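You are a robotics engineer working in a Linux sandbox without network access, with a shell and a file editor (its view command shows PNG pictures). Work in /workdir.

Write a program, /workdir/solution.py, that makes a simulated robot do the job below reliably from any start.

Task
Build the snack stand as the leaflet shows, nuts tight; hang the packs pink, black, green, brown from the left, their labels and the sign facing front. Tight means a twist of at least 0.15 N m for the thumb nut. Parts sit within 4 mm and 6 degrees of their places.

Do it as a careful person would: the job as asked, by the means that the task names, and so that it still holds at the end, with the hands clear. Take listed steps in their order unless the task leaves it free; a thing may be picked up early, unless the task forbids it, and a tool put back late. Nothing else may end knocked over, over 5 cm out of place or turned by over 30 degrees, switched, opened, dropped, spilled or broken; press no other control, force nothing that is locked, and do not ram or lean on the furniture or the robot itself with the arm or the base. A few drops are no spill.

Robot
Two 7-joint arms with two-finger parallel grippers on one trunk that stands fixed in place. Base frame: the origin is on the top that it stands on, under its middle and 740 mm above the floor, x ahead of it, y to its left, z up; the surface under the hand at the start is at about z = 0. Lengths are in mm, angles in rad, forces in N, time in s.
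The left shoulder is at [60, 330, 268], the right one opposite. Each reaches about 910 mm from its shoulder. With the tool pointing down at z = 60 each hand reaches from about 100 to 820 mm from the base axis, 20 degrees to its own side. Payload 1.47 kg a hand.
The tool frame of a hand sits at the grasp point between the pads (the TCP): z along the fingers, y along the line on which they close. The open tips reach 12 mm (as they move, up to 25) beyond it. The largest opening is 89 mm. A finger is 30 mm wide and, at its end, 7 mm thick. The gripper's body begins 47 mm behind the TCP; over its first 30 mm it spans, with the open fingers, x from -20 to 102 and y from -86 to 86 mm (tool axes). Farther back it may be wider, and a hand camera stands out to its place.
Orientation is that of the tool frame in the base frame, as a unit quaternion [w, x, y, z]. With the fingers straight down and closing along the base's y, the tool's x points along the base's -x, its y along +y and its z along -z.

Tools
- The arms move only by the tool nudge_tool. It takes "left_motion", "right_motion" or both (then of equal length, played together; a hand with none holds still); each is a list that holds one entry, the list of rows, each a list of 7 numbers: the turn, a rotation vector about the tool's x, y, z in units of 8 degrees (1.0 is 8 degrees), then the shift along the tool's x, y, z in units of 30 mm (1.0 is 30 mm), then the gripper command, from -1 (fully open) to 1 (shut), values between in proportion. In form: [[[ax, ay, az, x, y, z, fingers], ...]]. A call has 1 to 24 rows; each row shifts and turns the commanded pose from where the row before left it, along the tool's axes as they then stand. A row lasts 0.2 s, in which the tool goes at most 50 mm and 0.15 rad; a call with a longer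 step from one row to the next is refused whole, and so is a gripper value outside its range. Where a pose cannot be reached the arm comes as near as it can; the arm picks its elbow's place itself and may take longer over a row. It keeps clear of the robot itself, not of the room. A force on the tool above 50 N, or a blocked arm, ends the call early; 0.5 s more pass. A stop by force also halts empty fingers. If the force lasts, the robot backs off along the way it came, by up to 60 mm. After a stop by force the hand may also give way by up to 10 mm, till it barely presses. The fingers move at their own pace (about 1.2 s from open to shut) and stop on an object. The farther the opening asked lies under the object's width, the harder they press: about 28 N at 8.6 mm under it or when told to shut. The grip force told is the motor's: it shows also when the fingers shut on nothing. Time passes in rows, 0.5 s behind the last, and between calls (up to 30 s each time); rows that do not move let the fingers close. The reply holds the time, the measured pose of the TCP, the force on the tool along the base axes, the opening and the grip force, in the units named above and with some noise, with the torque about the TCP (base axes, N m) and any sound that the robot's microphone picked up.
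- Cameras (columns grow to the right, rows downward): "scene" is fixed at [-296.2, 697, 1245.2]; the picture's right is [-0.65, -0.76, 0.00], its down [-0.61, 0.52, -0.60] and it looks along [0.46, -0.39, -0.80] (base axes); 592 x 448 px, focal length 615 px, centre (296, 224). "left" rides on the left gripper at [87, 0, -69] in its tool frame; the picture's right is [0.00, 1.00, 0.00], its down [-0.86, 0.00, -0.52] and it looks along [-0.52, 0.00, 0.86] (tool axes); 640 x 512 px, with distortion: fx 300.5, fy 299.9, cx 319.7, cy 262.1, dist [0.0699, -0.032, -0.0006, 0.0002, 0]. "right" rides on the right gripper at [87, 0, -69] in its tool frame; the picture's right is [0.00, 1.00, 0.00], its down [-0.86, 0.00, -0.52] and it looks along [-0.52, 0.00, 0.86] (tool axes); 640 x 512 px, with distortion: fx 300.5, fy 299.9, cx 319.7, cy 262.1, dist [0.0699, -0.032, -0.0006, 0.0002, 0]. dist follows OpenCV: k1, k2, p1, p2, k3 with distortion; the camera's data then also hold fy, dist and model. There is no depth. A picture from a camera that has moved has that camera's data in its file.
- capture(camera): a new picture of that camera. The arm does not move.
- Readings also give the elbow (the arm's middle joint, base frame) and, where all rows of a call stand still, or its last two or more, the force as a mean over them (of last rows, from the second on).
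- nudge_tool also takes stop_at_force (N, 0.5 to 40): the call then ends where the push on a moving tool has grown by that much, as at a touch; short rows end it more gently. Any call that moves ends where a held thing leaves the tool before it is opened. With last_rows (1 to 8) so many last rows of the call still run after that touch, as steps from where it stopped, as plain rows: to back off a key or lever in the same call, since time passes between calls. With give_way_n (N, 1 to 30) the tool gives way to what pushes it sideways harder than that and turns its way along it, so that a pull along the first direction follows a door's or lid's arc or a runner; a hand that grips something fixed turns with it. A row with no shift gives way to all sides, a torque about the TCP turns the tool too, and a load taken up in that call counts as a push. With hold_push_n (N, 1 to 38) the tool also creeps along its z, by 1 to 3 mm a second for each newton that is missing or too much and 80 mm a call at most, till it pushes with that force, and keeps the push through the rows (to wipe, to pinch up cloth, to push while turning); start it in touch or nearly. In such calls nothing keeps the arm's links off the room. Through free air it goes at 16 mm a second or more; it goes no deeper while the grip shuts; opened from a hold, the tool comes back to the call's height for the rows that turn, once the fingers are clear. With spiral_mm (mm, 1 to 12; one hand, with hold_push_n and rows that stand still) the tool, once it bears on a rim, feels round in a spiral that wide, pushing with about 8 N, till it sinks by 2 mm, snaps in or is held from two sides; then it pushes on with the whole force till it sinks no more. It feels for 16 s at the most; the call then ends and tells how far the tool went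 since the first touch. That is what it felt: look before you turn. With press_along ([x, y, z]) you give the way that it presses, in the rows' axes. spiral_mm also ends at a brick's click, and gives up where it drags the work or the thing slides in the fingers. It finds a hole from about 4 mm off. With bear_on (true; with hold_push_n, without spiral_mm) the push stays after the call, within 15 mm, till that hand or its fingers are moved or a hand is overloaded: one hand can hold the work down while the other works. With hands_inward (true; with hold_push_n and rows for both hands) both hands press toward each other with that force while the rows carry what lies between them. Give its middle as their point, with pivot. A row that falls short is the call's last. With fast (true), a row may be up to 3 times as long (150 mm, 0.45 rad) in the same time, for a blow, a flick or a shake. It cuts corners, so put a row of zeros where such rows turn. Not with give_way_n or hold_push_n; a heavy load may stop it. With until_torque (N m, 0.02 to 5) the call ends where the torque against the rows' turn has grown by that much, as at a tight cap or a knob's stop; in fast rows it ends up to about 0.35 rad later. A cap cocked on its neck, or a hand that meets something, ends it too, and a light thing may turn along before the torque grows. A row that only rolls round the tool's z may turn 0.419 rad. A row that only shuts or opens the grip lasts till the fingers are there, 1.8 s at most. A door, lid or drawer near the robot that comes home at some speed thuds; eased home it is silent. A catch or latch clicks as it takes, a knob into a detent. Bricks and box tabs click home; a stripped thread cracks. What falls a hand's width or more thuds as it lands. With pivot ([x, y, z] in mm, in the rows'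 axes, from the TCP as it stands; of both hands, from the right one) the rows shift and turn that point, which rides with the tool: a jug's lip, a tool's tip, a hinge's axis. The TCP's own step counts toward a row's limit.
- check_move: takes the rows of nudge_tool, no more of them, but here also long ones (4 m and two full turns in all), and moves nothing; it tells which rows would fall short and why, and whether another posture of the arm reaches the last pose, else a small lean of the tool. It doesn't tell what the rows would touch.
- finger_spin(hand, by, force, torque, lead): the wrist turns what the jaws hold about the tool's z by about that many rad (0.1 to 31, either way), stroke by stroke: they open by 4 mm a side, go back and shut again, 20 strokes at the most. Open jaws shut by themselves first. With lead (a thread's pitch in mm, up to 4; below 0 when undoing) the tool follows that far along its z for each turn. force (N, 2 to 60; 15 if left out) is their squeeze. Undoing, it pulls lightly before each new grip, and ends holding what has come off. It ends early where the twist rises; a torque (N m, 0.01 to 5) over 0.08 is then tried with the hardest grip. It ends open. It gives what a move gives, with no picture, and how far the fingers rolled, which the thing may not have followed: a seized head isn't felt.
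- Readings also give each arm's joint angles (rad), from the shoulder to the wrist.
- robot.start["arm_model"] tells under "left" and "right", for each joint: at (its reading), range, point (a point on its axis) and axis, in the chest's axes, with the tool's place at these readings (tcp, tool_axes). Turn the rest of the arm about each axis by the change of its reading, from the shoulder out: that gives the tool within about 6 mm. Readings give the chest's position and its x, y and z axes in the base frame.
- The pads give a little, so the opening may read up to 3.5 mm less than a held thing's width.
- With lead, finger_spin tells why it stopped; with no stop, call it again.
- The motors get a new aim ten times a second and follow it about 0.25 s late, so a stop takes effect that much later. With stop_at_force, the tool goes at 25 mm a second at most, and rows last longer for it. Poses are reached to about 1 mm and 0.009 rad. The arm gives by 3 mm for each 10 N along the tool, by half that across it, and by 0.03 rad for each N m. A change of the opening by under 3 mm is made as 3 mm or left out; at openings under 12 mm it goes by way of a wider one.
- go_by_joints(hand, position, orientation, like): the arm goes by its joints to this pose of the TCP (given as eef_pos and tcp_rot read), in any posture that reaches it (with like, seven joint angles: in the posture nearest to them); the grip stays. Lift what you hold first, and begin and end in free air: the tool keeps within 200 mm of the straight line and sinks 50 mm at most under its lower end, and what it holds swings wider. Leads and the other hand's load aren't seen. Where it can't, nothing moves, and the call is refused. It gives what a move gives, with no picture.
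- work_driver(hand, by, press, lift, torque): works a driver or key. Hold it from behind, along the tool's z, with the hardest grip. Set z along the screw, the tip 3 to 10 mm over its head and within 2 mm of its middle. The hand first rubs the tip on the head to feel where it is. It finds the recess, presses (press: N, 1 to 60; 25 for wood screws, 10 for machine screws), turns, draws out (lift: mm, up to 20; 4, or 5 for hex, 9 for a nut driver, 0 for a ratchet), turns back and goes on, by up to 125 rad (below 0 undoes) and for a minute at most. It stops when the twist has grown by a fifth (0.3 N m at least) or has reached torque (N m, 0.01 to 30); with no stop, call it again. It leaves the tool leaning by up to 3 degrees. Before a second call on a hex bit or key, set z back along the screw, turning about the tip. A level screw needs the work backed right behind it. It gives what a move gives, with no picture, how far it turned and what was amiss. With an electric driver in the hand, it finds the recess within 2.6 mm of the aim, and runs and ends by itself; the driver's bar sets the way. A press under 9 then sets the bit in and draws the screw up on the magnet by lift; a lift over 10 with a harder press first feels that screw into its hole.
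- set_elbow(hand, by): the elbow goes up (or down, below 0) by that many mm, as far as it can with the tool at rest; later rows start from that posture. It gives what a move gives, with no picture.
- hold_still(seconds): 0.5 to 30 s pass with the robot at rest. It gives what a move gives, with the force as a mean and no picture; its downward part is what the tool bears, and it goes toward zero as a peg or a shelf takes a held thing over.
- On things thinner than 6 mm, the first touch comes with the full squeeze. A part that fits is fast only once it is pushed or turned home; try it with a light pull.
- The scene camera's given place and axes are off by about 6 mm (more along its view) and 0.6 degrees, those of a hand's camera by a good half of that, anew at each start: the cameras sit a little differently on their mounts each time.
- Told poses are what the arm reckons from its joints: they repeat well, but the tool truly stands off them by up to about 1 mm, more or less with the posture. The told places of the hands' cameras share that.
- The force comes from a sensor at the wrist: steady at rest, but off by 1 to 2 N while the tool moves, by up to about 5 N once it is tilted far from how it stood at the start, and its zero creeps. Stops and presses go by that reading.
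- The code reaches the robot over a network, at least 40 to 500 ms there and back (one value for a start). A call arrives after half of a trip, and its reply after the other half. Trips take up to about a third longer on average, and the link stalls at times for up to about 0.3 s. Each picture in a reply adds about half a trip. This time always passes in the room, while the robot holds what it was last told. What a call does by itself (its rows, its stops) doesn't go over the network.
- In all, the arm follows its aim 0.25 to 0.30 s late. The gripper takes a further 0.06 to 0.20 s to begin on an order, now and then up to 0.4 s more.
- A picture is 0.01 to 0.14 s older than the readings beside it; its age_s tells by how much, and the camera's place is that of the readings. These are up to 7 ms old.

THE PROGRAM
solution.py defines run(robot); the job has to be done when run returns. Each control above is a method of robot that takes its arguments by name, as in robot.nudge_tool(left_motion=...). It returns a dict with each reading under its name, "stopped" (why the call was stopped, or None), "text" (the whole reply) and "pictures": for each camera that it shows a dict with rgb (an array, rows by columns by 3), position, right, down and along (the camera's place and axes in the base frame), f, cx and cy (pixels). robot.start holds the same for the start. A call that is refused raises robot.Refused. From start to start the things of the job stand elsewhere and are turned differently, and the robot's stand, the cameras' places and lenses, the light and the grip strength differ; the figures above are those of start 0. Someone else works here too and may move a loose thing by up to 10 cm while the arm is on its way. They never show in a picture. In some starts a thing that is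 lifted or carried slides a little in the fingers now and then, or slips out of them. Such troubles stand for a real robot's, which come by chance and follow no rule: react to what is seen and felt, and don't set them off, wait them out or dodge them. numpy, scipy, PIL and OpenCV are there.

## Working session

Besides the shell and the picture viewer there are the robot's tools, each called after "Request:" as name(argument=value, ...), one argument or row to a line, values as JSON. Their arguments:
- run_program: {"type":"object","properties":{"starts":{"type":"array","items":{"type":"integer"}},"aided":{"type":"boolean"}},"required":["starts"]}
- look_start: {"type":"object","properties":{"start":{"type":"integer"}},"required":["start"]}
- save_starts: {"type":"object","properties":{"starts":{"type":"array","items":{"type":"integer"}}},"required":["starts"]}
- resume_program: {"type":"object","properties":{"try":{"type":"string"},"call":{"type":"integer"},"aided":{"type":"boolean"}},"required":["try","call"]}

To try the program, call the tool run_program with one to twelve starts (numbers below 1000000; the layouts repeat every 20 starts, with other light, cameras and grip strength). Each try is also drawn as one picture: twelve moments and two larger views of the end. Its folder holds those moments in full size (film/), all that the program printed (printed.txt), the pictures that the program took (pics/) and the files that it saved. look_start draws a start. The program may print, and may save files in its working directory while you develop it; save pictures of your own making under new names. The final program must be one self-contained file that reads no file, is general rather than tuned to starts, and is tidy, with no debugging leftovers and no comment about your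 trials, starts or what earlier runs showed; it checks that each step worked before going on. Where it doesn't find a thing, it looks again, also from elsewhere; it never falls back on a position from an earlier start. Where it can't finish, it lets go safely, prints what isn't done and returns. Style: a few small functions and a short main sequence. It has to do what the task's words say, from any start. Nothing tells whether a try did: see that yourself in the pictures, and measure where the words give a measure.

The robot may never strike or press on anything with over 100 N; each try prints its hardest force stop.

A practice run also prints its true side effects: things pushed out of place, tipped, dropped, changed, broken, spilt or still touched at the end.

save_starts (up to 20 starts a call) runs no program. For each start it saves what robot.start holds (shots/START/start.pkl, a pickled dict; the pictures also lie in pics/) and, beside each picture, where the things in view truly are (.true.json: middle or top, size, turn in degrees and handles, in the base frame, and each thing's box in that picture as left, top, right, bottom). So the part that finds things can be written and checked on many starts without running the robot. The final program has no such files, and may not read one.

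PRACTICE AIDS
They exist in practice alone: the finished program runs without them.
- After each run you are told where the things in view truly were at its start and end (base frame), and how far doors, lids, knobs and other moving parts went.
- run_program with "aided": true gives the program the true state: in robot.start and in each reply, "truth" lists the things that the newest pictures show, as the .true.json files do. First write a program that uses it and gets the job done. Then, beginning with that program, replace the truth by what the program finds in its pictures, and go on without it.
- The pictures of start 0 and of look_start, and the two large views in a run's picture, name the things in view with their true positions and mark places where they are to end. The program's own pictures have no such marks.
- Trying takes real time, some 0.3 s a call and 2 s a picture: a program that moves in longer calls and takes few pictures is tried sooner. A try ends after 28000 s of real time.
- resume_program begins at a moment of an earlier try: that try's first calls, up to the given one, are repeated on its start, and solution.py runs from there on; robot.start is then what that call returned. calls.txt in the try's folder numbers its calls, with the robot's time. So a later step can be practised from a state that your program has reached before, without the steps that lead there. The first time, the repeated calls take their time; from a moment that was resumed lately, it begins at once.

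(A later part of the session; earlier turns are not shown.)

```bash
cd /workdir && ls && wc -l src/*.py
```

```text
ba.py
devlib.py
dims.py
dry.py
exp.py
expbase.py
fingerfit.py
lg
pics
py
runs
shots
solution.py
src
start0
tmp
tri.py
v.py
   72 src/a_geom.py
  165 src/b_cam.py
  204 src/c_world.py
  228 src/d_arm.py
   63 src/dev0.py
  111 src/e_fit.py
   33 src/f_parts.py
   83 src/g_find.py
  183 src/h_hands.py
  162 src/i_job.py
  180 src/j_small.py
   63 src/k_main.py
   24 src/kin0.py
   66 src/zdev.py
 1637 total
```

```bash
cd /workdir && cat src/a_geom.py src/b_cam.py src/c_world.py src/d_arm.py
```

```text
import itertools

import cv2
import numpy as np
from scipy import ndimage
from scipy.optimize import least_squares
from scipy.spatial import ConvexHull
from scipy.spatial.distance import cdist
from scipy.spatial.transform import Rotation

X, Y, Z = np.eye(3)


# ---------------------------------------------------------------- poses (4 x 4, mm)

def frame(rot=np.eye(3), at=(0, 0, 0)):
    pose = np.eye(4)
    pose[:3, :3], pose[:3, 3] = rot, at
    return pose


def shift(x=0.0, y=0.0, z=0.0):
    return frame(at=(x, y, z))


def turn(axis, degrees):
    return frame(Rotation.from_rotvec(np.radians(degrees) * np.asarray(axis, float)).as_matrix())


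def twist(six):
    """The pose for a shift (mm) and a rotation vector (degrees)."""
    return frame(Rotation.from_rotvec(np.radians(six[3:6])).as_matrix(), six[:3])


def untwist(pose):
    return np.r_[pose[:3, 3], np.degrees(Rotation.from_matrix(pose[:3, :3]).as_rotvec())]


def inv(pose):
    return frame(pose[:3, :3].T, -pose[:3, :3].T @ pose[:3, 3])


def apply(pose, points):
    return np.asarray(points, float) @ pose[:3, :3].T + pose[:3, 3]


def flat(at, yaw=0.0):
    return frame(at=at) @ turn(Z, yaw)


def yaw_of(pose):
    return np.degrees(np.arctan2(pose[1, 0], pose[0, 0]))


def unit(vector):
    return vector / np.maximum(np.linalg.norm(vector, axis=-1, keepdims=True), 1e-9)


def norm(vector):
    return np.linalg.norm(vector, axis=-1)


def wrap(degrees):
    return (degrees + 180) % 360 - 180


DOWN = turn(Y, 180)


def pointing(at, yaw=0.0, pitch=0.0, roll=0.0):
    """A tool pose. At 0, 0, 0 it points down, with its camera on the robot's side."""
    return flat(at, yaw) @ DOWN @ turn(Y, pitch) @ turn(X, roll)


# ---------------------------------------------------------------- pictures

MOUNT = frame(Rotation.from_euler("ZXY", [90, -31.12, 0], degrees=True).as_matrix(), (86.7, 0, -69.2))


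def tip_reach(opening):
    """How far the fingertips lie beyond the TCP."""
    return np.sqrt(55 ** 2 - (opening / 2 - 8.9) ** 2) - 30


class Picture:
    """A picture of a hand camera, with the lens and the place of the hand."""

    def __init__(self, data, tcp, opening, mount, screens=()):
        self.rgb = np.ascontiguousarray(data["rgb"], np.uint8)
        left, _, right = np.linalg.svd(np.c_[data["right"], data["down"], data["along"]])
        self.tool = frame(left @ right @ MOUNT[:3, :3].T, tcp)
        self.pose = self.tool @ mount
        self.opening = opening
        self.focal = np.array([data["f"], data.get("fy", data["f"])])
        self.centre = np.array([data["cx"], data["cy"]])
        self.dist = np.array(data.get("dist", np.zeros(5)), float)
        some = self.rgb.reshape(-1, 3)[::7].astype(np.float32)
        grey = some[(np.ptp(some, axis=1) < 0.3 * some.max(1)) & (np.abs(some.max(1) - 142) < 73)]
        self.even = self.rgb / (np.median(grey, 0) if len(grey) > 500 else np.float32(135))
        self.masks, self.screens = {}, [(None, self.tool, finger_solids(opening)), *screens]

    def distort(self, plane):
        k1, k2, p1, p2, k3 = self.dist
        x, y = plane[..., 0], plane[..., 1]
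        r2 = np.minimum(x * x + y * y, 2.2)
        gain = 1 + r2 * (k1 + r2 * (k2 + r2 * k3))
        return np.stack([x * gain + 2 * p1 * x * y + p2 * (r2 + 2 * x * x),
                         y * gain + p1 * (r2 + 2 * y * y) + 2 * p2 * x * y], -1)

    def pixels(self, points):
        local = (np.asarray(points, float) - self.pose[:3, 3]) @ self.pose[:3, :3]
        return self.distort(local[..., :2] / np.maximum(local[..., 2:], 1.0)) * self.focal + self.centre

    def local_rays(self, pixels):
        seen = (np.asarray(pixels, float) - self.centre) / self.focal
        plane = seen.copy()
        for _ in range(6):
            plane += seen - self.distort(plane)
        return unit(np.concatenate([plane, np.ones_like(plane[..., :1])], -1))

    def rays(self, pixels):
        return self.local_rays(pixels) @ self.pose[:3, :3].T

    def at_height(self, pixels, z):
        rays = self.rays(pixels)
        return self.pose[:3, 3] + rays * (z - self.pose[2, 3]) / np.minimum(rays[..., 2:], -1e-3)


def sample(image, pixels):
    """The image's values (last axis: its channels) between its pixels."""
    spots = np.asarray(pixels, np.float32).reshape(len(pixels), -1, 2)
    values = cv2.remap(image, spots, None, cv2.INTER_LINEAR, borderMode=cv2.BORDER_REPLICATE)
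    return values.reshape(*np.shape(pixels)[:-1], -1)


def find_edges(image, pixels, normals, reach, tint=None):
    """Where the tint (or any colour) changes most steeply along each normal: the offsets (px) and the steps' heights."""
    offsets = np.arange(-reach - 1.5, reach + 1.51, 0.5)
    along = normals[:, ::-1] * [-1, 1]
    profile = sum(sample(image, (pixels + side * along)[:, None] + offsets[:, None] * normals[:, None])
                  for side in (-1, 0, 1)) / 3
    slope = (profile[:, :-4] + profile[:, 1:-3] - profile[:, 3:-1] - profile[:, 4:]) / 1.3
    slope = 2.5 * norm(slope) if tint is None else slope @ np.asarray(tint, float)
    offsets, rows = offsets[2:-2], np.arange(len(pixels))
    best = (np.tanh(slope) * np.exp(-0.5 * (offsets / reach) ** 2)).argmax(1)
    for _ in range(3):
        best = np.clip(best, 1, len(offsets) - 2)
        before, peak, after = (slope[rows, best + step] for step in (-1, 0, 1))
        found = offsets[best] + 0.5 * np.clip(0.5 * (before - after) / np.minimum(before - 2 * peak + after, -1e-6), -1, 1)
        best = best + np.argmax([before, peak, after], 0) - 1
    return found, peak


# ---------------------------------------------------------------- calibration of a hand camera

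FINGER_EDGES = (  # from, to (x, y from the pad, z from the tip), outward, number of points
    ((15.5, 3, -1.9), (15.4, 6, -1.8), Z, 4),
    ((16.4, 6.3, -1.9), (16.6, 6.4, -17.8), Y, 10),
    ((8.5, 13.3, -18.2), (8.4, 13.55, -38.5), Y, 12),
    ((11.3, 0.73, -0.8), (-11.7, 0.63, -1.2), -Y, 10),
    ((-13.9, 0.64, -4), (-14.3, 0.6, -34.1), -Y, 12),
)


def finger_outline(picture):
    """Points on the fingers' outline (base frame) with their normals in the picture."""
    points, normals = [], []
    for start, end, outward, count in FINGER_EDGES:
        for mirror in ((1, 1, 1), (1, -1, 1)):
            line = (np.linspace(start, end, count) + (0, picture.opening / 2, tip_reach(picture.opening))) * mirror
            pixels = picture.pixels(apply(picture.tool, line))
            normal = unit(pixels[-1] - pixels[0])[::-1] * [-1, 1]
            away = picture.pixels(apply(picture.tool, line[0] + outward * mirror)) - pixels[0]
            points.append(apply(picture.tool, line))
            normals.append(np.tile(normal * np.sign(normal @ away), (count, 1)))
    return np.vstack(points), np.vstack(normals)


def shared_spots(pictures):
    """Rays (camera axes) to spots that two of the pictures share: first, second, ray, ray."""
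    sift, found, pairs = cv2.SIFT_create(2000, contrastThreshold=0.02, enable_precise_upscale=True), [], []
    for picture in pictures:
        spots, codes = sift.detectAndCompute(cv2.cvtColor(picture.rgb, cv2.COLOR_RGB2GRAY), None)
        found.append((picture.local_rays([spot.pt for spot in spots]), codes))
    for i, j in itertools.combinations(range(len(pictures)), 2):
        one, two = pictures[i].pose, pictures[j].pose
        for best, second in cv2.BFMatcher().knnMatch(found[i][1], found[j][1], 2):
            if best.distance < 0.7 * second.distance:
                a, b = found[i][0][best.queryIdx], found[j][0][best.trainIdx]
                system, gap = np.c_[one[:3, :3] @ a, -two[:3, :3] @ b], two[:3, 3] - one[:3, 3]
                depths = np.linalg.lstsq(system, gap, rcond=None)[0]
                if norm(system @ depths - gap) < 14 and 150 < depths.min() and depths.max() < 800:
                    pairs.append(np.r_[i, j, a, b])
    return np.reshape(pairs, (-1, 8))


def calibrate(finger_pictures, scene_pictures):
    """The camera's place on the hand, from the fingers' outline and from spots seen out of several poses."""
    spots = shared_spots(scene_pictures)
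    first, second = spots[:, 0].astype(int), spots[:, 1].astype(int)
    tools = np.array([picture.tool for picture in scene_pictures])

    def mount_all(error):
        for picture in finger_pictures + scene_pictures:
            picture.pose = picture.tool @ MOUNT @ twist(error)

    def contrast(error):
        mount_all(error)
        total = 0.0
        for picture, (points, normals) in zip(finger_pictures, outlines):
            outer, inner = (sample(picture.even, picture.pixels(points) + side * normals).mean(1) for side in (2, -2))
            total += np.clip(outer - inner, -0.3, 0.3).sum()
        return total

    def misfit(error):
        mount_all(error)
        edges = [(((picture.pixels(points) - target) * normals).sum(1) + error[6]) * weight
                 for picture, (points, normals), (target, weight) in zip(finger_pictures, outlines, targets)]
        poses = tools @ MOUNT @ twist(error)
        a = np.einsum("nij,nj->ni", poses[first, :3, :3], spots[:, 2:5])
        b = np.einsum("nij,nj->ni", poses[second, :3, :3], spots[:, 5:8])
        gap = unit(poses[first, :3, 3] - poses[second, :3, 3])
        skew = (np.cross(a, b) * gap).sum(1) / np.hypot(norm(np.cross(a, gap)), norm(np.cross(b, gap)))
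        return np.concatenate(edges + [300 * skew, error / [20, 20, 20, 2, 2, 2, 3]])

    outlines = [finger_outline(picture) for picture in finger_pictures]
    steps = np.arange(-9, 9.1, 1.5)
    error = max((np.r_[x, y, 2 * z, 0, 0, 0, 0] for x in steps for y in steps for z in steps[3:-3]), key=contrast)
    for reach in (5, 3, 2):
        mount_all(error)
        targets = []
        for picture, (points, normals) in zip(finger_pictures, outlines):
            offsets, step = find_edges(picture.even, picture.pixels(points), normals, reach, (-1.5, -1.5, -1.5))
            targets.append((picture.pixels(points) + offsets[:, None] * normals, np.clip(step, 0, 1)))
        error = least_squares(misfit, error, loss="cauchy", f_scale=reach / 4).x
    mount_all(error)
    return MOUNT @ twist(error)


# ---------------------------------------------------------------- solids and clearance

class Solid:
    """A convex body: its corners, the planes of its faces and its edges."""

    def __init__(self, corners):
        self.corners = np.array(corners, float)
        hull = ConvexHull(self.corners)
        planes, face = np.unique(hull.equations.round(4), axis=0, return_inverse=True)
        pairs = [(i, j) for i, others in enumerate(hull.neighbors) for j in others if face[i] < face[j]]
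        self.normals, self.offsets = planes[:, :3], planes[:, 3]
        self.edges = self.corners[[np.intersect1d(*hull.simplices[[i, j]]) for i, j in pairs]]
        self.edge_faces, self.middle = face[np.array(pairs)], self.corners.mean(0)
        self.radius = norm(self.corners - self.middle).max()

    def entry(self, eye, points):
        """How far along the way from the eye to each point the ray enters the body (1: at the point; inf: never)."""
        height, rate = self.normals @ eye + self.offsets, (points - eye) @ self.normals.T
        crossing = -height / np.where(np.abs(rate) < 1e-9, 1e-9, rate)
        enter, leave = np.where(rate < 0, crossing, 0).max(1), np.where(rate >= 0, crossing, np.inf).min(1)
        return np.where(enter < leave, enter, np.inf)

    def outline(self, eye, spacing):
        """Points about so far apart on the body's outline as the eye sees it, and the outward direction at each."""
        front = (self.normals @ eye + self.offsets > 0)[self.edge_faces]
        edges = self.edges[front[:, 0] != front[:, 1]]
        way = edges[:, 1] - edges[:, 0]
        ends = np.r_[0, np.cumsum(norm(np.cross(way, unit(edges.mean(1) - eye))))]
        count = max(10, int(ends[-1] / spacing))
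        index, part = np.divmod(np.interp((np.arange(count) + 0.5) * ends[-1] / count, ends, np.arange(len(ends))), 1)
        index = index.astype(int)
        points = edges[index, 0] + way[index] * part[:, None]
        outward = unit(np.cross(way[index], points - eye))
        return points, outward * np.sign(((points - self.middle) * outward).sum(1, keepdims=True))


def box(x0, x1, y0, y1, z0, z1):
    return Solid(list(itertools.product((x0, x1), (y0, y1), (z0, z1))))


def rod(start, end, radius, sides=20):
    axis = unit(np.subtract(end, start))
    across = unit(np.cross(axis, X if abs(axis[0]) < 0.7 else Y))
    angles = np.linspace(0, 2 * np.pi, sides, endpoint=False)[:, None]
    ring = radius * (np.cos(angles) * across + np.sin(angles) * np.cross(axis, across))
    return Solid(np.vstack([ring + start, ring + end]))


def disc(x, y, z, radius):
    return rod((x, y, z - 0.1), (x, y, z), radius)


def joined(*solids):
    return Solid(np.vstack([solid.corners for solid in solids]))


def mirrored(*solids, flip=(1, -1, 1)):
    return [*solids] + [Solid(solid.corners * flip) for solid in solids]


def finger_solids(opening):
    """The fingers, their links and the gripper's body, in the tool frame."""
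    gap, tip = opening / 2, tip_reach(opening)
    root = box(-15, 15, gap + 3, gap + 20, tip - 52, tip - 39)
    return [box(-38, 38, -60, 60, -150, -66)] + mirrored(
        box(-16, 16, gap, gap + 7, tip - 39, tip), box(-11, 11, gap + 7, gap + 13.5, tip - 50, tip - 13),
        joined(root, box(-15, 15, gap + 12, gap + 34, tip - 69, tip - 55)), joined(root, box(-15, 15, 12, 44, -90, -70)))


def hand_balls(opening):
    """The gripper and its camera as balls (x, y, z, radius) in the tool frame."""
    gap, tip = opening / 2, tip_reach(opening)
    swing = np.arcsin((gap - 8.9) / 55)
    side = [(x, gap + y, tip - z, 1.0) for x in (-15, -7.5, 0, 7.5, 15) for y in (1, 6) for z in (1, 7, 14, 24, 37)]
    side += [(x, gap + 9.5, tip - z, 4.0) for x in (-7, 7) for z in (16, 26, 36)]
    side += [(x, gap + y, tip - z, 9.0) for x in (-8, 8) for y, z in ((12, 46), (19, 54), (26, 62))]
    side += [(0, 35 + length * np.sin(swing + lead), length * np.cos(swing + lead) - 92, 7.0)
             for length, lead in ((51, 0.2), (51, 0.42), (39, 0.42))]
    side += [(x, y, -59, 13.0) for x in (-9, 21) for y in (14, 40)]
    side += [(5, 25, -85, 30.0), (2, 18, -120, 38.0), (93, 4, -80, 21.0), (-44, 10, -92, 17.0), (-44, 10, -110, 17.0)]
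    middle = [(0, 0, -150, 46.0), (68, 0, -100, 12.0), (50, 0, -115, 12.0)]
    return np.array(side + [(x, -y, z, r) for x, y, z, r in side] + middle)


def placed(pose, balls):
    return np.c_[apply(pose, balls[:, :3]), balls[:, 3]]


def solids_of(shape):
    return [solid for _, solids in shape for solid in solids]


class Thing:
    """Something in the room: its shape (paints with their solids) and where it rests, or else how hands hold it."""

    def __init__(self, name, shape, pose=None):
        self.name, self.shape, self.rest, self.grips = name, shape, pose, {}
        self.solids = solids_of(shape)
        self.bounds = np.array([(solid.corners.min(0), solid.corners.max(0)) for solid in self.solids])
< truncated lines 339-392 >
...nts), 1, 1)), np.zeros((len(joints), 3)), [], []
        for point, axis, angles in zip(self.points, self.axes, (joints - self.zero).T[..., None, None]):
            points.append(rot @ point + at)
            axes.append(rot @ axis)
            cross = np.cross(np.eye(3), axis)
            rot = rot @ (np.eye(3) + np.sin(angles) * cross + (1 - np.cos(angles)) * (cross @ cross))
            at = points[-1] - rot @ point
        poses = np.tile(np.eye(4), (len(joints), 1, 1))
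        poses[:, :3, :3], poses[:, :3, 3] = rot, at
        return poses @ self.tool, np.stack(points, 1), np.stack(axes, 1)

    def solve(self, pose, joints, steps=8, weights=np.ones(7)):
        """The postures nearest to these that reach the pose, and which of them got there."""
        joints = np.array(joints, float)
        for _ in range(steps):
            tools, points, axes = self.forward(joints)
            error = np.c_[(pose[:3, 3] - tools[:, :3, 3]) / 300,
                          Rotation.from_matrix(pose[:3, :3] @ tools[:, :3, :3].transpose(0, 2, 1)).as_rotvec()]
            if np.abs(error).max() < 2e-3:
                break
            slope = np.concatenate([np.cross(axes, tools[:, None, :3, 3] - points) / 300, axes], 2) * weights[:, None]
            change = (slope @ np.linalg.solve(slope.transpose(0, 2, 1) @ slope + 1e-3 * np.eye(6), error[..., None]))
            joints += change[..., 0] * weights / np.maximum(1, np.abs(change).max(1) / 0.5)
        return joints, np.abs(error).max(1) < 4e-3

    def slack(self, joints):
        return np.minimum(joints - self.limits[:, 0], self.limits[:, 1] - joints).min(-1)

    def postures(self, pose):
        """Different postures for one pose, within the joints' ranges."""
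        way = pose[:3, 3] - 150 * pose[:3, 2] - self.points[0]
        heading = np.arctan2(way[1], way[0]) * np.sign(self.axes[0, 2])
        seeds = [(heading + swing, -0.3, -swing, 2.1, wrist, 1.3, 0)
                 for swing in (0, -0.25, 0.25, -0.5, 0.5, -0.8, 0.8, -1.1, 1.1) for wrist in (0, -1.2, 1.2)]
        joints, reached = self.solve(pose, seeds, 30, np.array([0.15, 1, 1, 1, 1, 1, 1]))
        joints[:, ::2] = np.radians(wrap(np.degrees(joints[:, ::2])))
        joints = joints[reached & (self.slack(joints) > 0.03) & (np.abs(joints[:, 4]) < 2.2) & (joints[:, 5] > 0)]
        return joints[np.unique(np.round(joints / 0.15), axis=0, return_index=True)[1]]

    def balls(self, joints, hand):
        """Balls for the upper arm (first four), the forearm and wrist (next seven) and the hand."""
        tools, points, axes = self.forward(joints)
        shoulder, top, elbow, wrist, flange = (points[:, k] for k in (1, 2, 3, 4, 6))
        root = wrist + axes[:, 4] * ((elbow - wrist) * axes[:, 4]).sum(1, keepdims=True)
        links = [(shoulder + (top - shoulder) * part, 58) for part in (0.35, 0.65, 0.9)] + [(elbow, 68)]
        links += [(root + (wrist - root) * part, radius) for part, radius in ((0.15, 52), (0.35, 48), (0.55, 46), (0.78, 50))]
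        links += [(wrist, 58), (flange + 80 * -tools[:, :3, 2], 50), (flange + 30 * -tools[:, :3, 2], 44)]
        arm = np.stack([np.c_[centre, np.full(len(joints), radius)] for centre, radius in links], 1)
        centres = np.einsum("nij,kj->nki", tools[:, :3, :3], hand[:, :3]) + tools[:, None, :3, 3]
        return np.concatenate([arm, np.dstack([centres, np.tile(hand[:, 3], (len(joints), 1))])], 1)


# ---------------------------------------------------------------- moving the arms

class Failed(Exception):
    """A step did not work out."""


class Arm:
    """One arm with its gripper and its camera."""

    def __init__(self, robot, side, reading, room):
        self.robot, self.side, self.reading, self.room = robot, side, reading, room
        self.chain = Chain(reading["arm_model"][side], frame(np.array(reading["chest axes"]).T, reading["chest position"]))
        self.aim, self.asked = self.pose, self.width
        self.mount, self.other, self.narrowest = MOUNT, None, -np.inf

    @property
    def pose(self):
        w, x, y, z = self.reading[self.side + "_tcp_rot"]
        return frame(Rotation.from_quat([x, y, z, w]).as_matrix(), self.reading[self.side + "_eef_pos"])

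    @property
    def here(self):
        """The pose as measured in place and as asked in turn: the wrist's small error of turn outlasts straight moves."""
        return frame(self.aim[:3, :3], self.pose[:3, 3])

    @property
    def joints(self):
        return np.array(self.reading[self.side + "_joint angles"])

    @property
    def width(self):
        return self.reading[self.side + "_grip_width"]

    @property
    def force(self):
        return np.array(self.reading[self.side + "_ft_force"])

    @property
    def torque(self):
        return np.array(self.reading[self.side + "_wrist_torque"])

    def call(self, control, **arguments):
        """Runs a control of the robot and tells why it stopped, if it did."""
        self.reading.update(getattr(self.robot, control)(**arguments))
        return self.reading["stopped"]

    def feel(self):
        """Notices when the hand has lost what it held."""
        if self.width < self.narrowest:
            self.narrowest = -np.inf
            for thing in (thing for thing in self.room if self in thing.grips):
                thing.rest = thing.pose
                del thing.grips[self]
            raise Failed(f"it slipped from the {self.side} hand")

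    def capture(self):
        screens = [(thing, thing.pose, thing.solids) for thing in self.room if thing.pose is not None and thing.shape[0][0]]
        screens.append((None, self.other.pose, finger_solids(self.other.width)))
        data = self.robot.capture(camera=self.side)["pictures"][self.side]
        return Picture(data, self.pose[:3, 3], self.width, self.mount, screens)

    def move(self, pose, step=30.0, **options):
        return move({self: pose}, step, **options)

    def grip(self, opening):
        play({self: [(self.aim, opening)]})

    def balls(self):
        """The hand and what it holds, in the tool frame."""
        return np.vstack([placed(thing.grips[self], thing.balls()) for thing in self.room if self in thing.grips]
                         + [hand_balls(self.width)])

    def gaps(self, joints):
        """The clearance of each posture to the room, the other arm and the arm's own column."""
        balls = self.chain.balls(joints, self.balls())
        other = self.other.chain.balls(self.other.joints[None], self.other.balls())[0]
        other = other[(other[:, 3] > 5) | (np.arange(len(other)) % 5 == 0)]
        own, far = (np.array([(*arm.chain.points[0][:2], z, radius) for z in range(0, 271, 30)])
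                    for arm, radius in ((self, 77), (self.other, 62)))
        gaps = clearance(self.room, balls).min(1)
        for mine, theirs in ((balls, np.vstack([other, far]) + (0, 0, 0, 15)), (balls[:, 8:], own)):
            apart = cdist(mine[..., :3].reshape(-1, 3), theirs[:, :3]) - theirs[:, 3]
            gaps = np.minimum(gaps, (apart.min(1).reshape(len(joints), -1) - mine[..., 3]).min(1))
        return gaps

    def choices(self, pose, then=(), margin=3.0):
        """Postures for the pose, best first, from which the straight moves to the next poses work too."""
        start = joints = self.chain.postures(pose)
        if not len(start):
            return start
        good, slack = self.gaps(start) > margin, self.chain.slack(start)
        for before, after in zip((pose, *then), then):
            for point in between(before, after, stages(before, after, 30.0)):
                joints, reached = self.chain.solve(point, joints)
                slack, good = np.minimum(slack, self.chain.slack(joints)), good & reached
            good &= clearance(self.room, self.chain.balls(joints, np.zeros((0, 4)))).min(1) > margin
        cost = (np.abs(start[:, 2]) + 0.3 * np.abs(start[:, 4]) + 0.25 * np.abs(start - self.joints).sum(1)
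                + 8 * np.maximum(0, 0.3 - slack))
        order = np.argsort(cost)
        return start[order[(good & (slack > 0.04))[order]]]

    def is_clear(self, start, end, margin, upright):
        """Whether the straight way in joint space is free, and keeps the tool's lean where that is asked."""
        way = np.linspace(start, end, int(np.abs(end - start).max() / 0.05) + 3)
        tools = self.chain.forward(way)[0]
        leans = np.degrees(np.arccos(np.clip(-tools[:, 2, 2], -1, 1)))
        if upright and leans.max() > leans[[0, -1]].max() + 20:
            return False
        from_ends = np.minimum(norm(tools[:, :3, 3] - tools[0, :3, 3]), norm(tools[:, :3, 3] - tools[-1, :3, 3]))
        needed = np.minimum(margin, self.gaps(way[[0, -1]]).min() - 1.5 + 0.15 * from_ends)
        return all((self.gaps(way[k::4]) >= needed[k::4]).all() for k in (2, 0, 1, 3) if k < len(way))

    def raised(self, joints):
        """The posture and some free ones like it with the hand higher."""
        pose, found = self.chain.forward(joints[None])[0][0], [joints]
        for height in range(30, 331, 30):
            joints, reached = self.chain.solve(shift(z=height) @ pose, np.atleast_2d(joints))
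            if not reached[0] or self.chain.slack(joints[0]) < 0.02:
                break
            found += [joints[0]] if height in (60, 150, 240, 330) and self.gaps(joints)[0] > 5 else []
        return found

    def route(self, goal, margin, upright):
        """Postures that lead to the goal through free air, or None."""
        starts, ends = self.raised(self.joints), self.raised(goal)
        starts = [joints for k, joints in enumerate(starts) if k == 0 or self.is_clear(starts[0], joints, margin, upright)]
        ends = [joints for k, joints in enumerate(ends) if k == 0 or self.is_clear(joints, goal, margin, upright)]
        for i, j in sorted(itertools.product(range(len(starts)), range(len(ends))), key=sum):
            if self.is_clear(starts[i], ends[j], margin, upright):
                return [starts[i]] * (i > 0) + [ends[j]] * (j > 0) + [goal]
        dice = np.random.default_rng(0)
        for spread in np.linspace(0.1, 0.8, 80):
            start, end = starts[dice.integers(len(starts))], ends[dice.integers(len(ends))]
            via = (start + end) / 2 + dice.normal(0, spread, 7)
            tool = self.chain.forward(via[None])[0][0]
            if self.chain.slack(via) > 0.1 and self.gaps(via[None])[0] > margin + 10 and (not upright or tool[2, 2] < -0.9) \
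                    and self.is_clear(start, via, margin, upright) and self.is_clear(via, end, margin, upright):
                return [start, via, end, goal]
        return None

    def swing(self, goal, pose=None):
        """Goes to a posture by the joints, in legs short enough for the robot to accept them."""
        start = self.joints
        tools, span = self.chain.forward(np.linspace(start, goal, 9))[0], np.abs(goal - start).max()
        bulge = tools[:, :3, 3] - np.linspace(tools[0, :3, 3], tools[-1, :3, 3], 9)
        if pose is None and span < 0.03:
            return
        if norm(bulge).max() < 130 and tools[:, 2, 3].min() > tools[[0, -1], 2, 3].min() - 30:
            end = tools[-1] if pose is None else pose
            x, y, z, w = map(float, Rotation.from_matrix(end[:3, :3]).as_quat())
            try:
                stopped = self.call("go_by_joints", hand=self.side, position=end[:3, 3].tolist(),
                                    orientation=[w, x, y, z], like=goal.tolist())
            except self.robot.Refused:
                if span < 0.25:
                    raise
            else:
                self.aim = self.pose if stopped else end
                if stopped:
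                    raise Failed(stopped)
                return self.feel()
        self.swing((start + goal) / 2)
        self.swing(goal, pose)

    def travel(self, pose, then=(), upright=False):
        """Goes to the pose through free air, in a posture that suits the moves after it. Tells whether it could."""
        for goal in self.choices(pose, then)[:5]:
            legs = self.route(goal, 15.0, upright)
            if legs:
                try:
                    for leg in legs[:-1]:
                        self.swing(leg)
                    self.swing(goal, pose)
                    return True
                except self.robot.Refused:
                    continue
        return False


def nearest_on(way, pose):
    """The pose on a way of straight pieces that is nearest to this one."""
    found = []
    for start, end in zip(way, way[1:]):
        piece, got = (np.r_[other[:3, 3] - start[:3, 3], untwist(inv(start) @ other)[3:]] for other in (end, pose))
        piece *= np.clip(piece @ got / max(piece @ piece, 1e-6), 0 if found else -20, 1)
        found.append((norm(got - piece), frame(at=piece[:3]) @ start @ twist(np.r_[0, 0, 0, piece[3:]])))
    return min(found, key=lambda entry: entry[0])[1]


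def play(motions, **options):
    """Plays each arm's (pose, opening) steps as rows, together. Tells why they stopped, where the options ask for a stop."""
    leader = next(iter(motions))
    for first in range(0, len(motions[leader]), 24):
        ways, rows = {}, {}
        for arm, steps in motions.items():
            poses, openings = zip(*steps[first:first + 24])
            ways[arm], arm.asked = (arm.aim, *poses), openings[-1]
            changes = np.array([untwist(inv(before) @ after) for before, after in zip(ways[arm], poses)])
            rows[arm.side + "_motion"] = [np.c_[changes[:, 3:] / 8, changes[:, :3] / 30, 1 - np.array(openings) / 44.5].tolist()]
        stopped = leader.call("nudge_tool", **rows, **options)
        for arm, way in ways.items():
            arm.aim = nearest_on(way, arm.pose) if stopped else way[-1]
            off = untwist(inv(arm.aim) @ arm.pose)
            if norm(off[:3]) > 2.5 + 0.5 * norm(arm.force) or norm(off[3:]) > 1.5 + 3 * norm(arm.torque):
                note("re-based", off)
                arm.aim = arm.pose
        for arm in ways:
            arm.feel()
        if stopped and not options:
            raise Failed(stopped)
        if stopped:
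            return stopped
    return None


def move(goals, step=30.0, **options):
    """Moves hands straight to their goals, together."""
    count = max(stages(arm.aim, goal, step) for arm, goal in goals.items())
    return play({arm: [(pose, arm.asked) for pose in between(arm.aim, goal, count)] for arm, goal in goals.items()}, **options)


def viewing(target, distance, yaw, lean=0.0, above=15.0):
    """The tool pose whose camera sees the target clear of the fingers, along a ray that leans so far from the plumb."""
    pose = pointing((0, 0, 0), yaw, 31.1 - above - lean)
    ray = flat((0, 0, 0), yaw)[:3, :3] @ (np.sin(np.radians(lean)), 0, -np.cos(np.radians(lean)))
    return frame(pose[:3, :3], np.asarray(target) - distance * ray - apply(pose, MOUNT[:3, 3]))
```

```bash
cd /workdir && sed -n 95,204p src/c_world.py; sed -n 1,22p src/d_arm.py
```

```text
class Thing:
    """Something in the room: its shape (paints with their solids) and where it rests, or else how hands hold it."""

    def __init__(self, name, shape, pose=None):
        self.name, self.shape, self.rest, self.grips = name, shape, pose, {}
        self.solids = solids_of(shape)
        self.bounds = np.array([(solid.corners.min(0), solid.corners.max(0)) for solid in self.solids])

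    @property
    def pose(self):
        return next((arm.aim @ grip for arm, grip in self.grips.items()), self.rest)

    def balls(self):
        """Points (radius 0) spread through its solids' boxes."""
        return np.array([point for low, high in self.bounds for point in itertools.product(
            *(np.linspace(a, b, int((b - a) / 14) + 2) for a, b in zip(low, high)), [0.0])])

    def distance(self, points, reach=110.0):
        """How far the points lie from its solids' boxes, up to the reach."""
        local = (self.pose[:3, :3].T @ (points.reshape(-1, 3) - self.pose[:3, 3]).T).astype(np.float32)
        low, high = self.bounds.astype(np.float32).transpose(1, 2, 0)[..., None]
        near = ((local > low.min(1) - reach) & (local < high.max(1) + reach)).all(0)
        local, gaps = np.compress(near, local, 1)[:, None], np.full(len(near), reach)
        outside = np.maximum(low - local, local - high)
        gaps[near] = (np.sqrt((np.maximum(outside, 0) ** 2).sum(0)) + np.minimum(outside.max(0), 0)).min(0)
        return gaps.reshape(points.shape[:-1])


def clearance(room, balls, ignore=()):
    """The gap between each ball and the nearest of the things that rest in the room."""
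    return np.min([thing.distance(balls[..., :3]) for thing in room
                   if thing.rest is not None and not thing.grips and thing not in ignore], 0) - balls[..., 3]


# ---------------------------------------------------------------- arm kinematics

def stages(start, end, step, angle=7.0):
    """How many steps of at most so many mm and degrees lead from start to end."""
    change = untwist(inv(start) @ end)
    return int(max(1, np.ceil(norm(change[:3]) / step), np.ceil(norm(change[3:]) / angle)))


def between(start, end, count):
    """So many poses along the straight way from start (left out) to end."""
    spin, way = untwist(inv(start) @ end)[3:], end[:3, 3] - start[:3, 3]
    return [frame(at=way * k / count) @ start @ twist(np.r_[0, 0, 0, spin * k / count]) for k in range(1, count + 1)]


class Chain:
    """The joints of one arm. All methods work on many postures at once."""

    def __init__(self, model, chest):
        self.zero, self.limits = np.array(model["at"]), np.array(model["range"])
        self.limits[3, 1] -= 0.06  # a fully folded elbow would swing out sideways
        self.points, self.axes = apply(chest, model["point"]), unit(np.array(model["axis"]) @ chest[:3, :3].T)
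        left, _, right = np.linalg.svd(np.array(model["tool_axes"]).T)
        self.tool = chest @ frame(left @ right, model["tcp"])

    def forward(self, joints):
        """The tool's poses and the joints' points and axes."""
        rot, at, points, axes = np.tile(np.eye(3), (len(joints), 1, 1)), np.zeros((len(joints), 3)), [], []
        for point, axis, angles in zip(self.points, self.axes, (joints - self.zero).T[..., None, None]):
            points.append(rot @ point + at)
            axes.append(rot @ axis)
            cross = np.cross(np.eye(3), axis)
            rot = rot @ (np.eye(3) + np.sin(angles) * cross + (1 - np.cos(angles)) * (cross @ cross))
            at = points[-1] - rot @ point
        poses = np.tile(np.eye(4), (len(joints), 1, 1))
        poses[:, :3, :3], poses[:, :3, 3] = rot, at
        return poses @ self.tool, np.stack(points, 1), np.stack(axes, 1)

    def solve(self, pose, joints, steps=8, weights=np.ones(7)):
        """The postures nearest to these that reach the pose, and which of them got there."""
        joints = np.array(joints, float)
        for _ in range(steps):
            tools, points, axes = self.forward(joints)
            error = np.c_[(pose[:3, 3] - tools[:, :3, 3]) / 300,
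                          Rotation.from_matrix(pose[:3, :3] @ tools[:, :3, :3].transpose(0, 2, 1)).as_rotvec()]
            if np.abs(error).max() < 2e-3:
                break
            slope = np.concatenate([np.cross(axes, tools[:, None, :3, 3] - points) / 300, axes], 2) * weights[:, None]
            change = (slope @ np.linalg.solve(slope.transpose(0, 2, 1) @ slope + 1e-3 * np.eye(6), error[..., None]))
            joints += change[..., 0] * weights / np.maximum(1, np.abs(change).max(1) / 0.5)
        return joints, np.abs(error).max(1) < 4e-3

    def slack(self, joints):
        return np.minimum(joints - self.limits[:, 0], self.limits[:, 1] - joints).min(-1)

    def postures(self, pose):
        """Different postures for one pose, within the joints' ranges."""
        way = pose[:3, 3] - 150 * pose[:3, 2] - self.points[0]
        heading = np.arctan2(way[1], way[0]) * np.sign(self.axes[0, 2])
        seeds = [(heading + swing, -0.3, -swing, 2.1, wrist, 1.3, 0)
                 for swing in (0, -0.25, 0.25, -0.5, 0.5, -0.8, 0.8, -1.1, 1.1) for wrist in (0, -1.2, 1.2)]
        joints, reached = self.solve(pose, seeds, 30, np.array([0.15, 1, 1, 1, 1, 1, 1]))
        joints[:, ::2] = np.radians(wrap(np.degrees(joints[:, ::2])))
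        joints = joints[reached & (self.slack(joints) > 0.03) & (np.abs(joints[:, 4]) < 2.2) & (joints[:, 5] > 0)]
        return joints[np.unique(np.round(joints / 0.15), axis=0, return_index=True)[1]]

    def balls(self, joints, hand):
        """Balls for the upper arm (first four), the forearm and wrist (next seven) and the hand."""
        tools, points, axes = self.forward(joints)
        shoulder, top, elbow, wrist, flange = (points[:, k] for k in (1, 2, 3, 4, 6))
        root = wrist + axes[:, 4] * ((elbow - wrist) * axes[:, 4]).sum(1, keepdims=True)
        links = [(shoulder + (top - shoulder) * part, 58) for part in (0.35, 0.65, 0.9)] + [(elbow, 68)]
        links += [(root + (wrist - root) * part, radius) for part, radius in ((0.15, 52), (0.35, 48), (0.55, 46), (0.78, 50))]
        links += [(wrist, 58), (flange + 80 * -tools[:, :3, 2], 50), (flange + 30 * -tools[:, :3, 2], 44)]
        arm = np.stack([np.c_[centre, np.full(len(joints), radius)] for centre, radius in links], 1)
        centres = np.einsum("nij,kj->nki", tools[:, :3, :3], hand[:, :3]) + tools[:, None, :3, 3]
        return np.concatenate([arm, np.dstack([centres, np.tile(hand[:, 3], (len(joints), 1))])], 1)


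# ---------------------------------------------------------------- moving the arms

class Failed(Exception):
    """A step did not work out."""


class Arm:
    """One arm with its gripper and its camera."""

    def __init__(self, robot, side, reading, room):
        self.robot, self.side, self.reading, self.room = robot, side, reading, room
        self.chain = Chain(reading["arm_model"][side], frame(np.array(reading["chest axes"]).T, reading["chest position"]))
        self.aim, self.asked = self.pose, self.width
        self.mount, self.other, self.narrowest = MOUNT, None, -np.inf

    @property
    def pose(self):
        w, x, y, z = self.reading[self.side + "_tcp_rot"]
        return frame(Rotation.from_quat([x, y, z, w]).as_matrix(), self.reading[self.side + "_eef_pos"])
```

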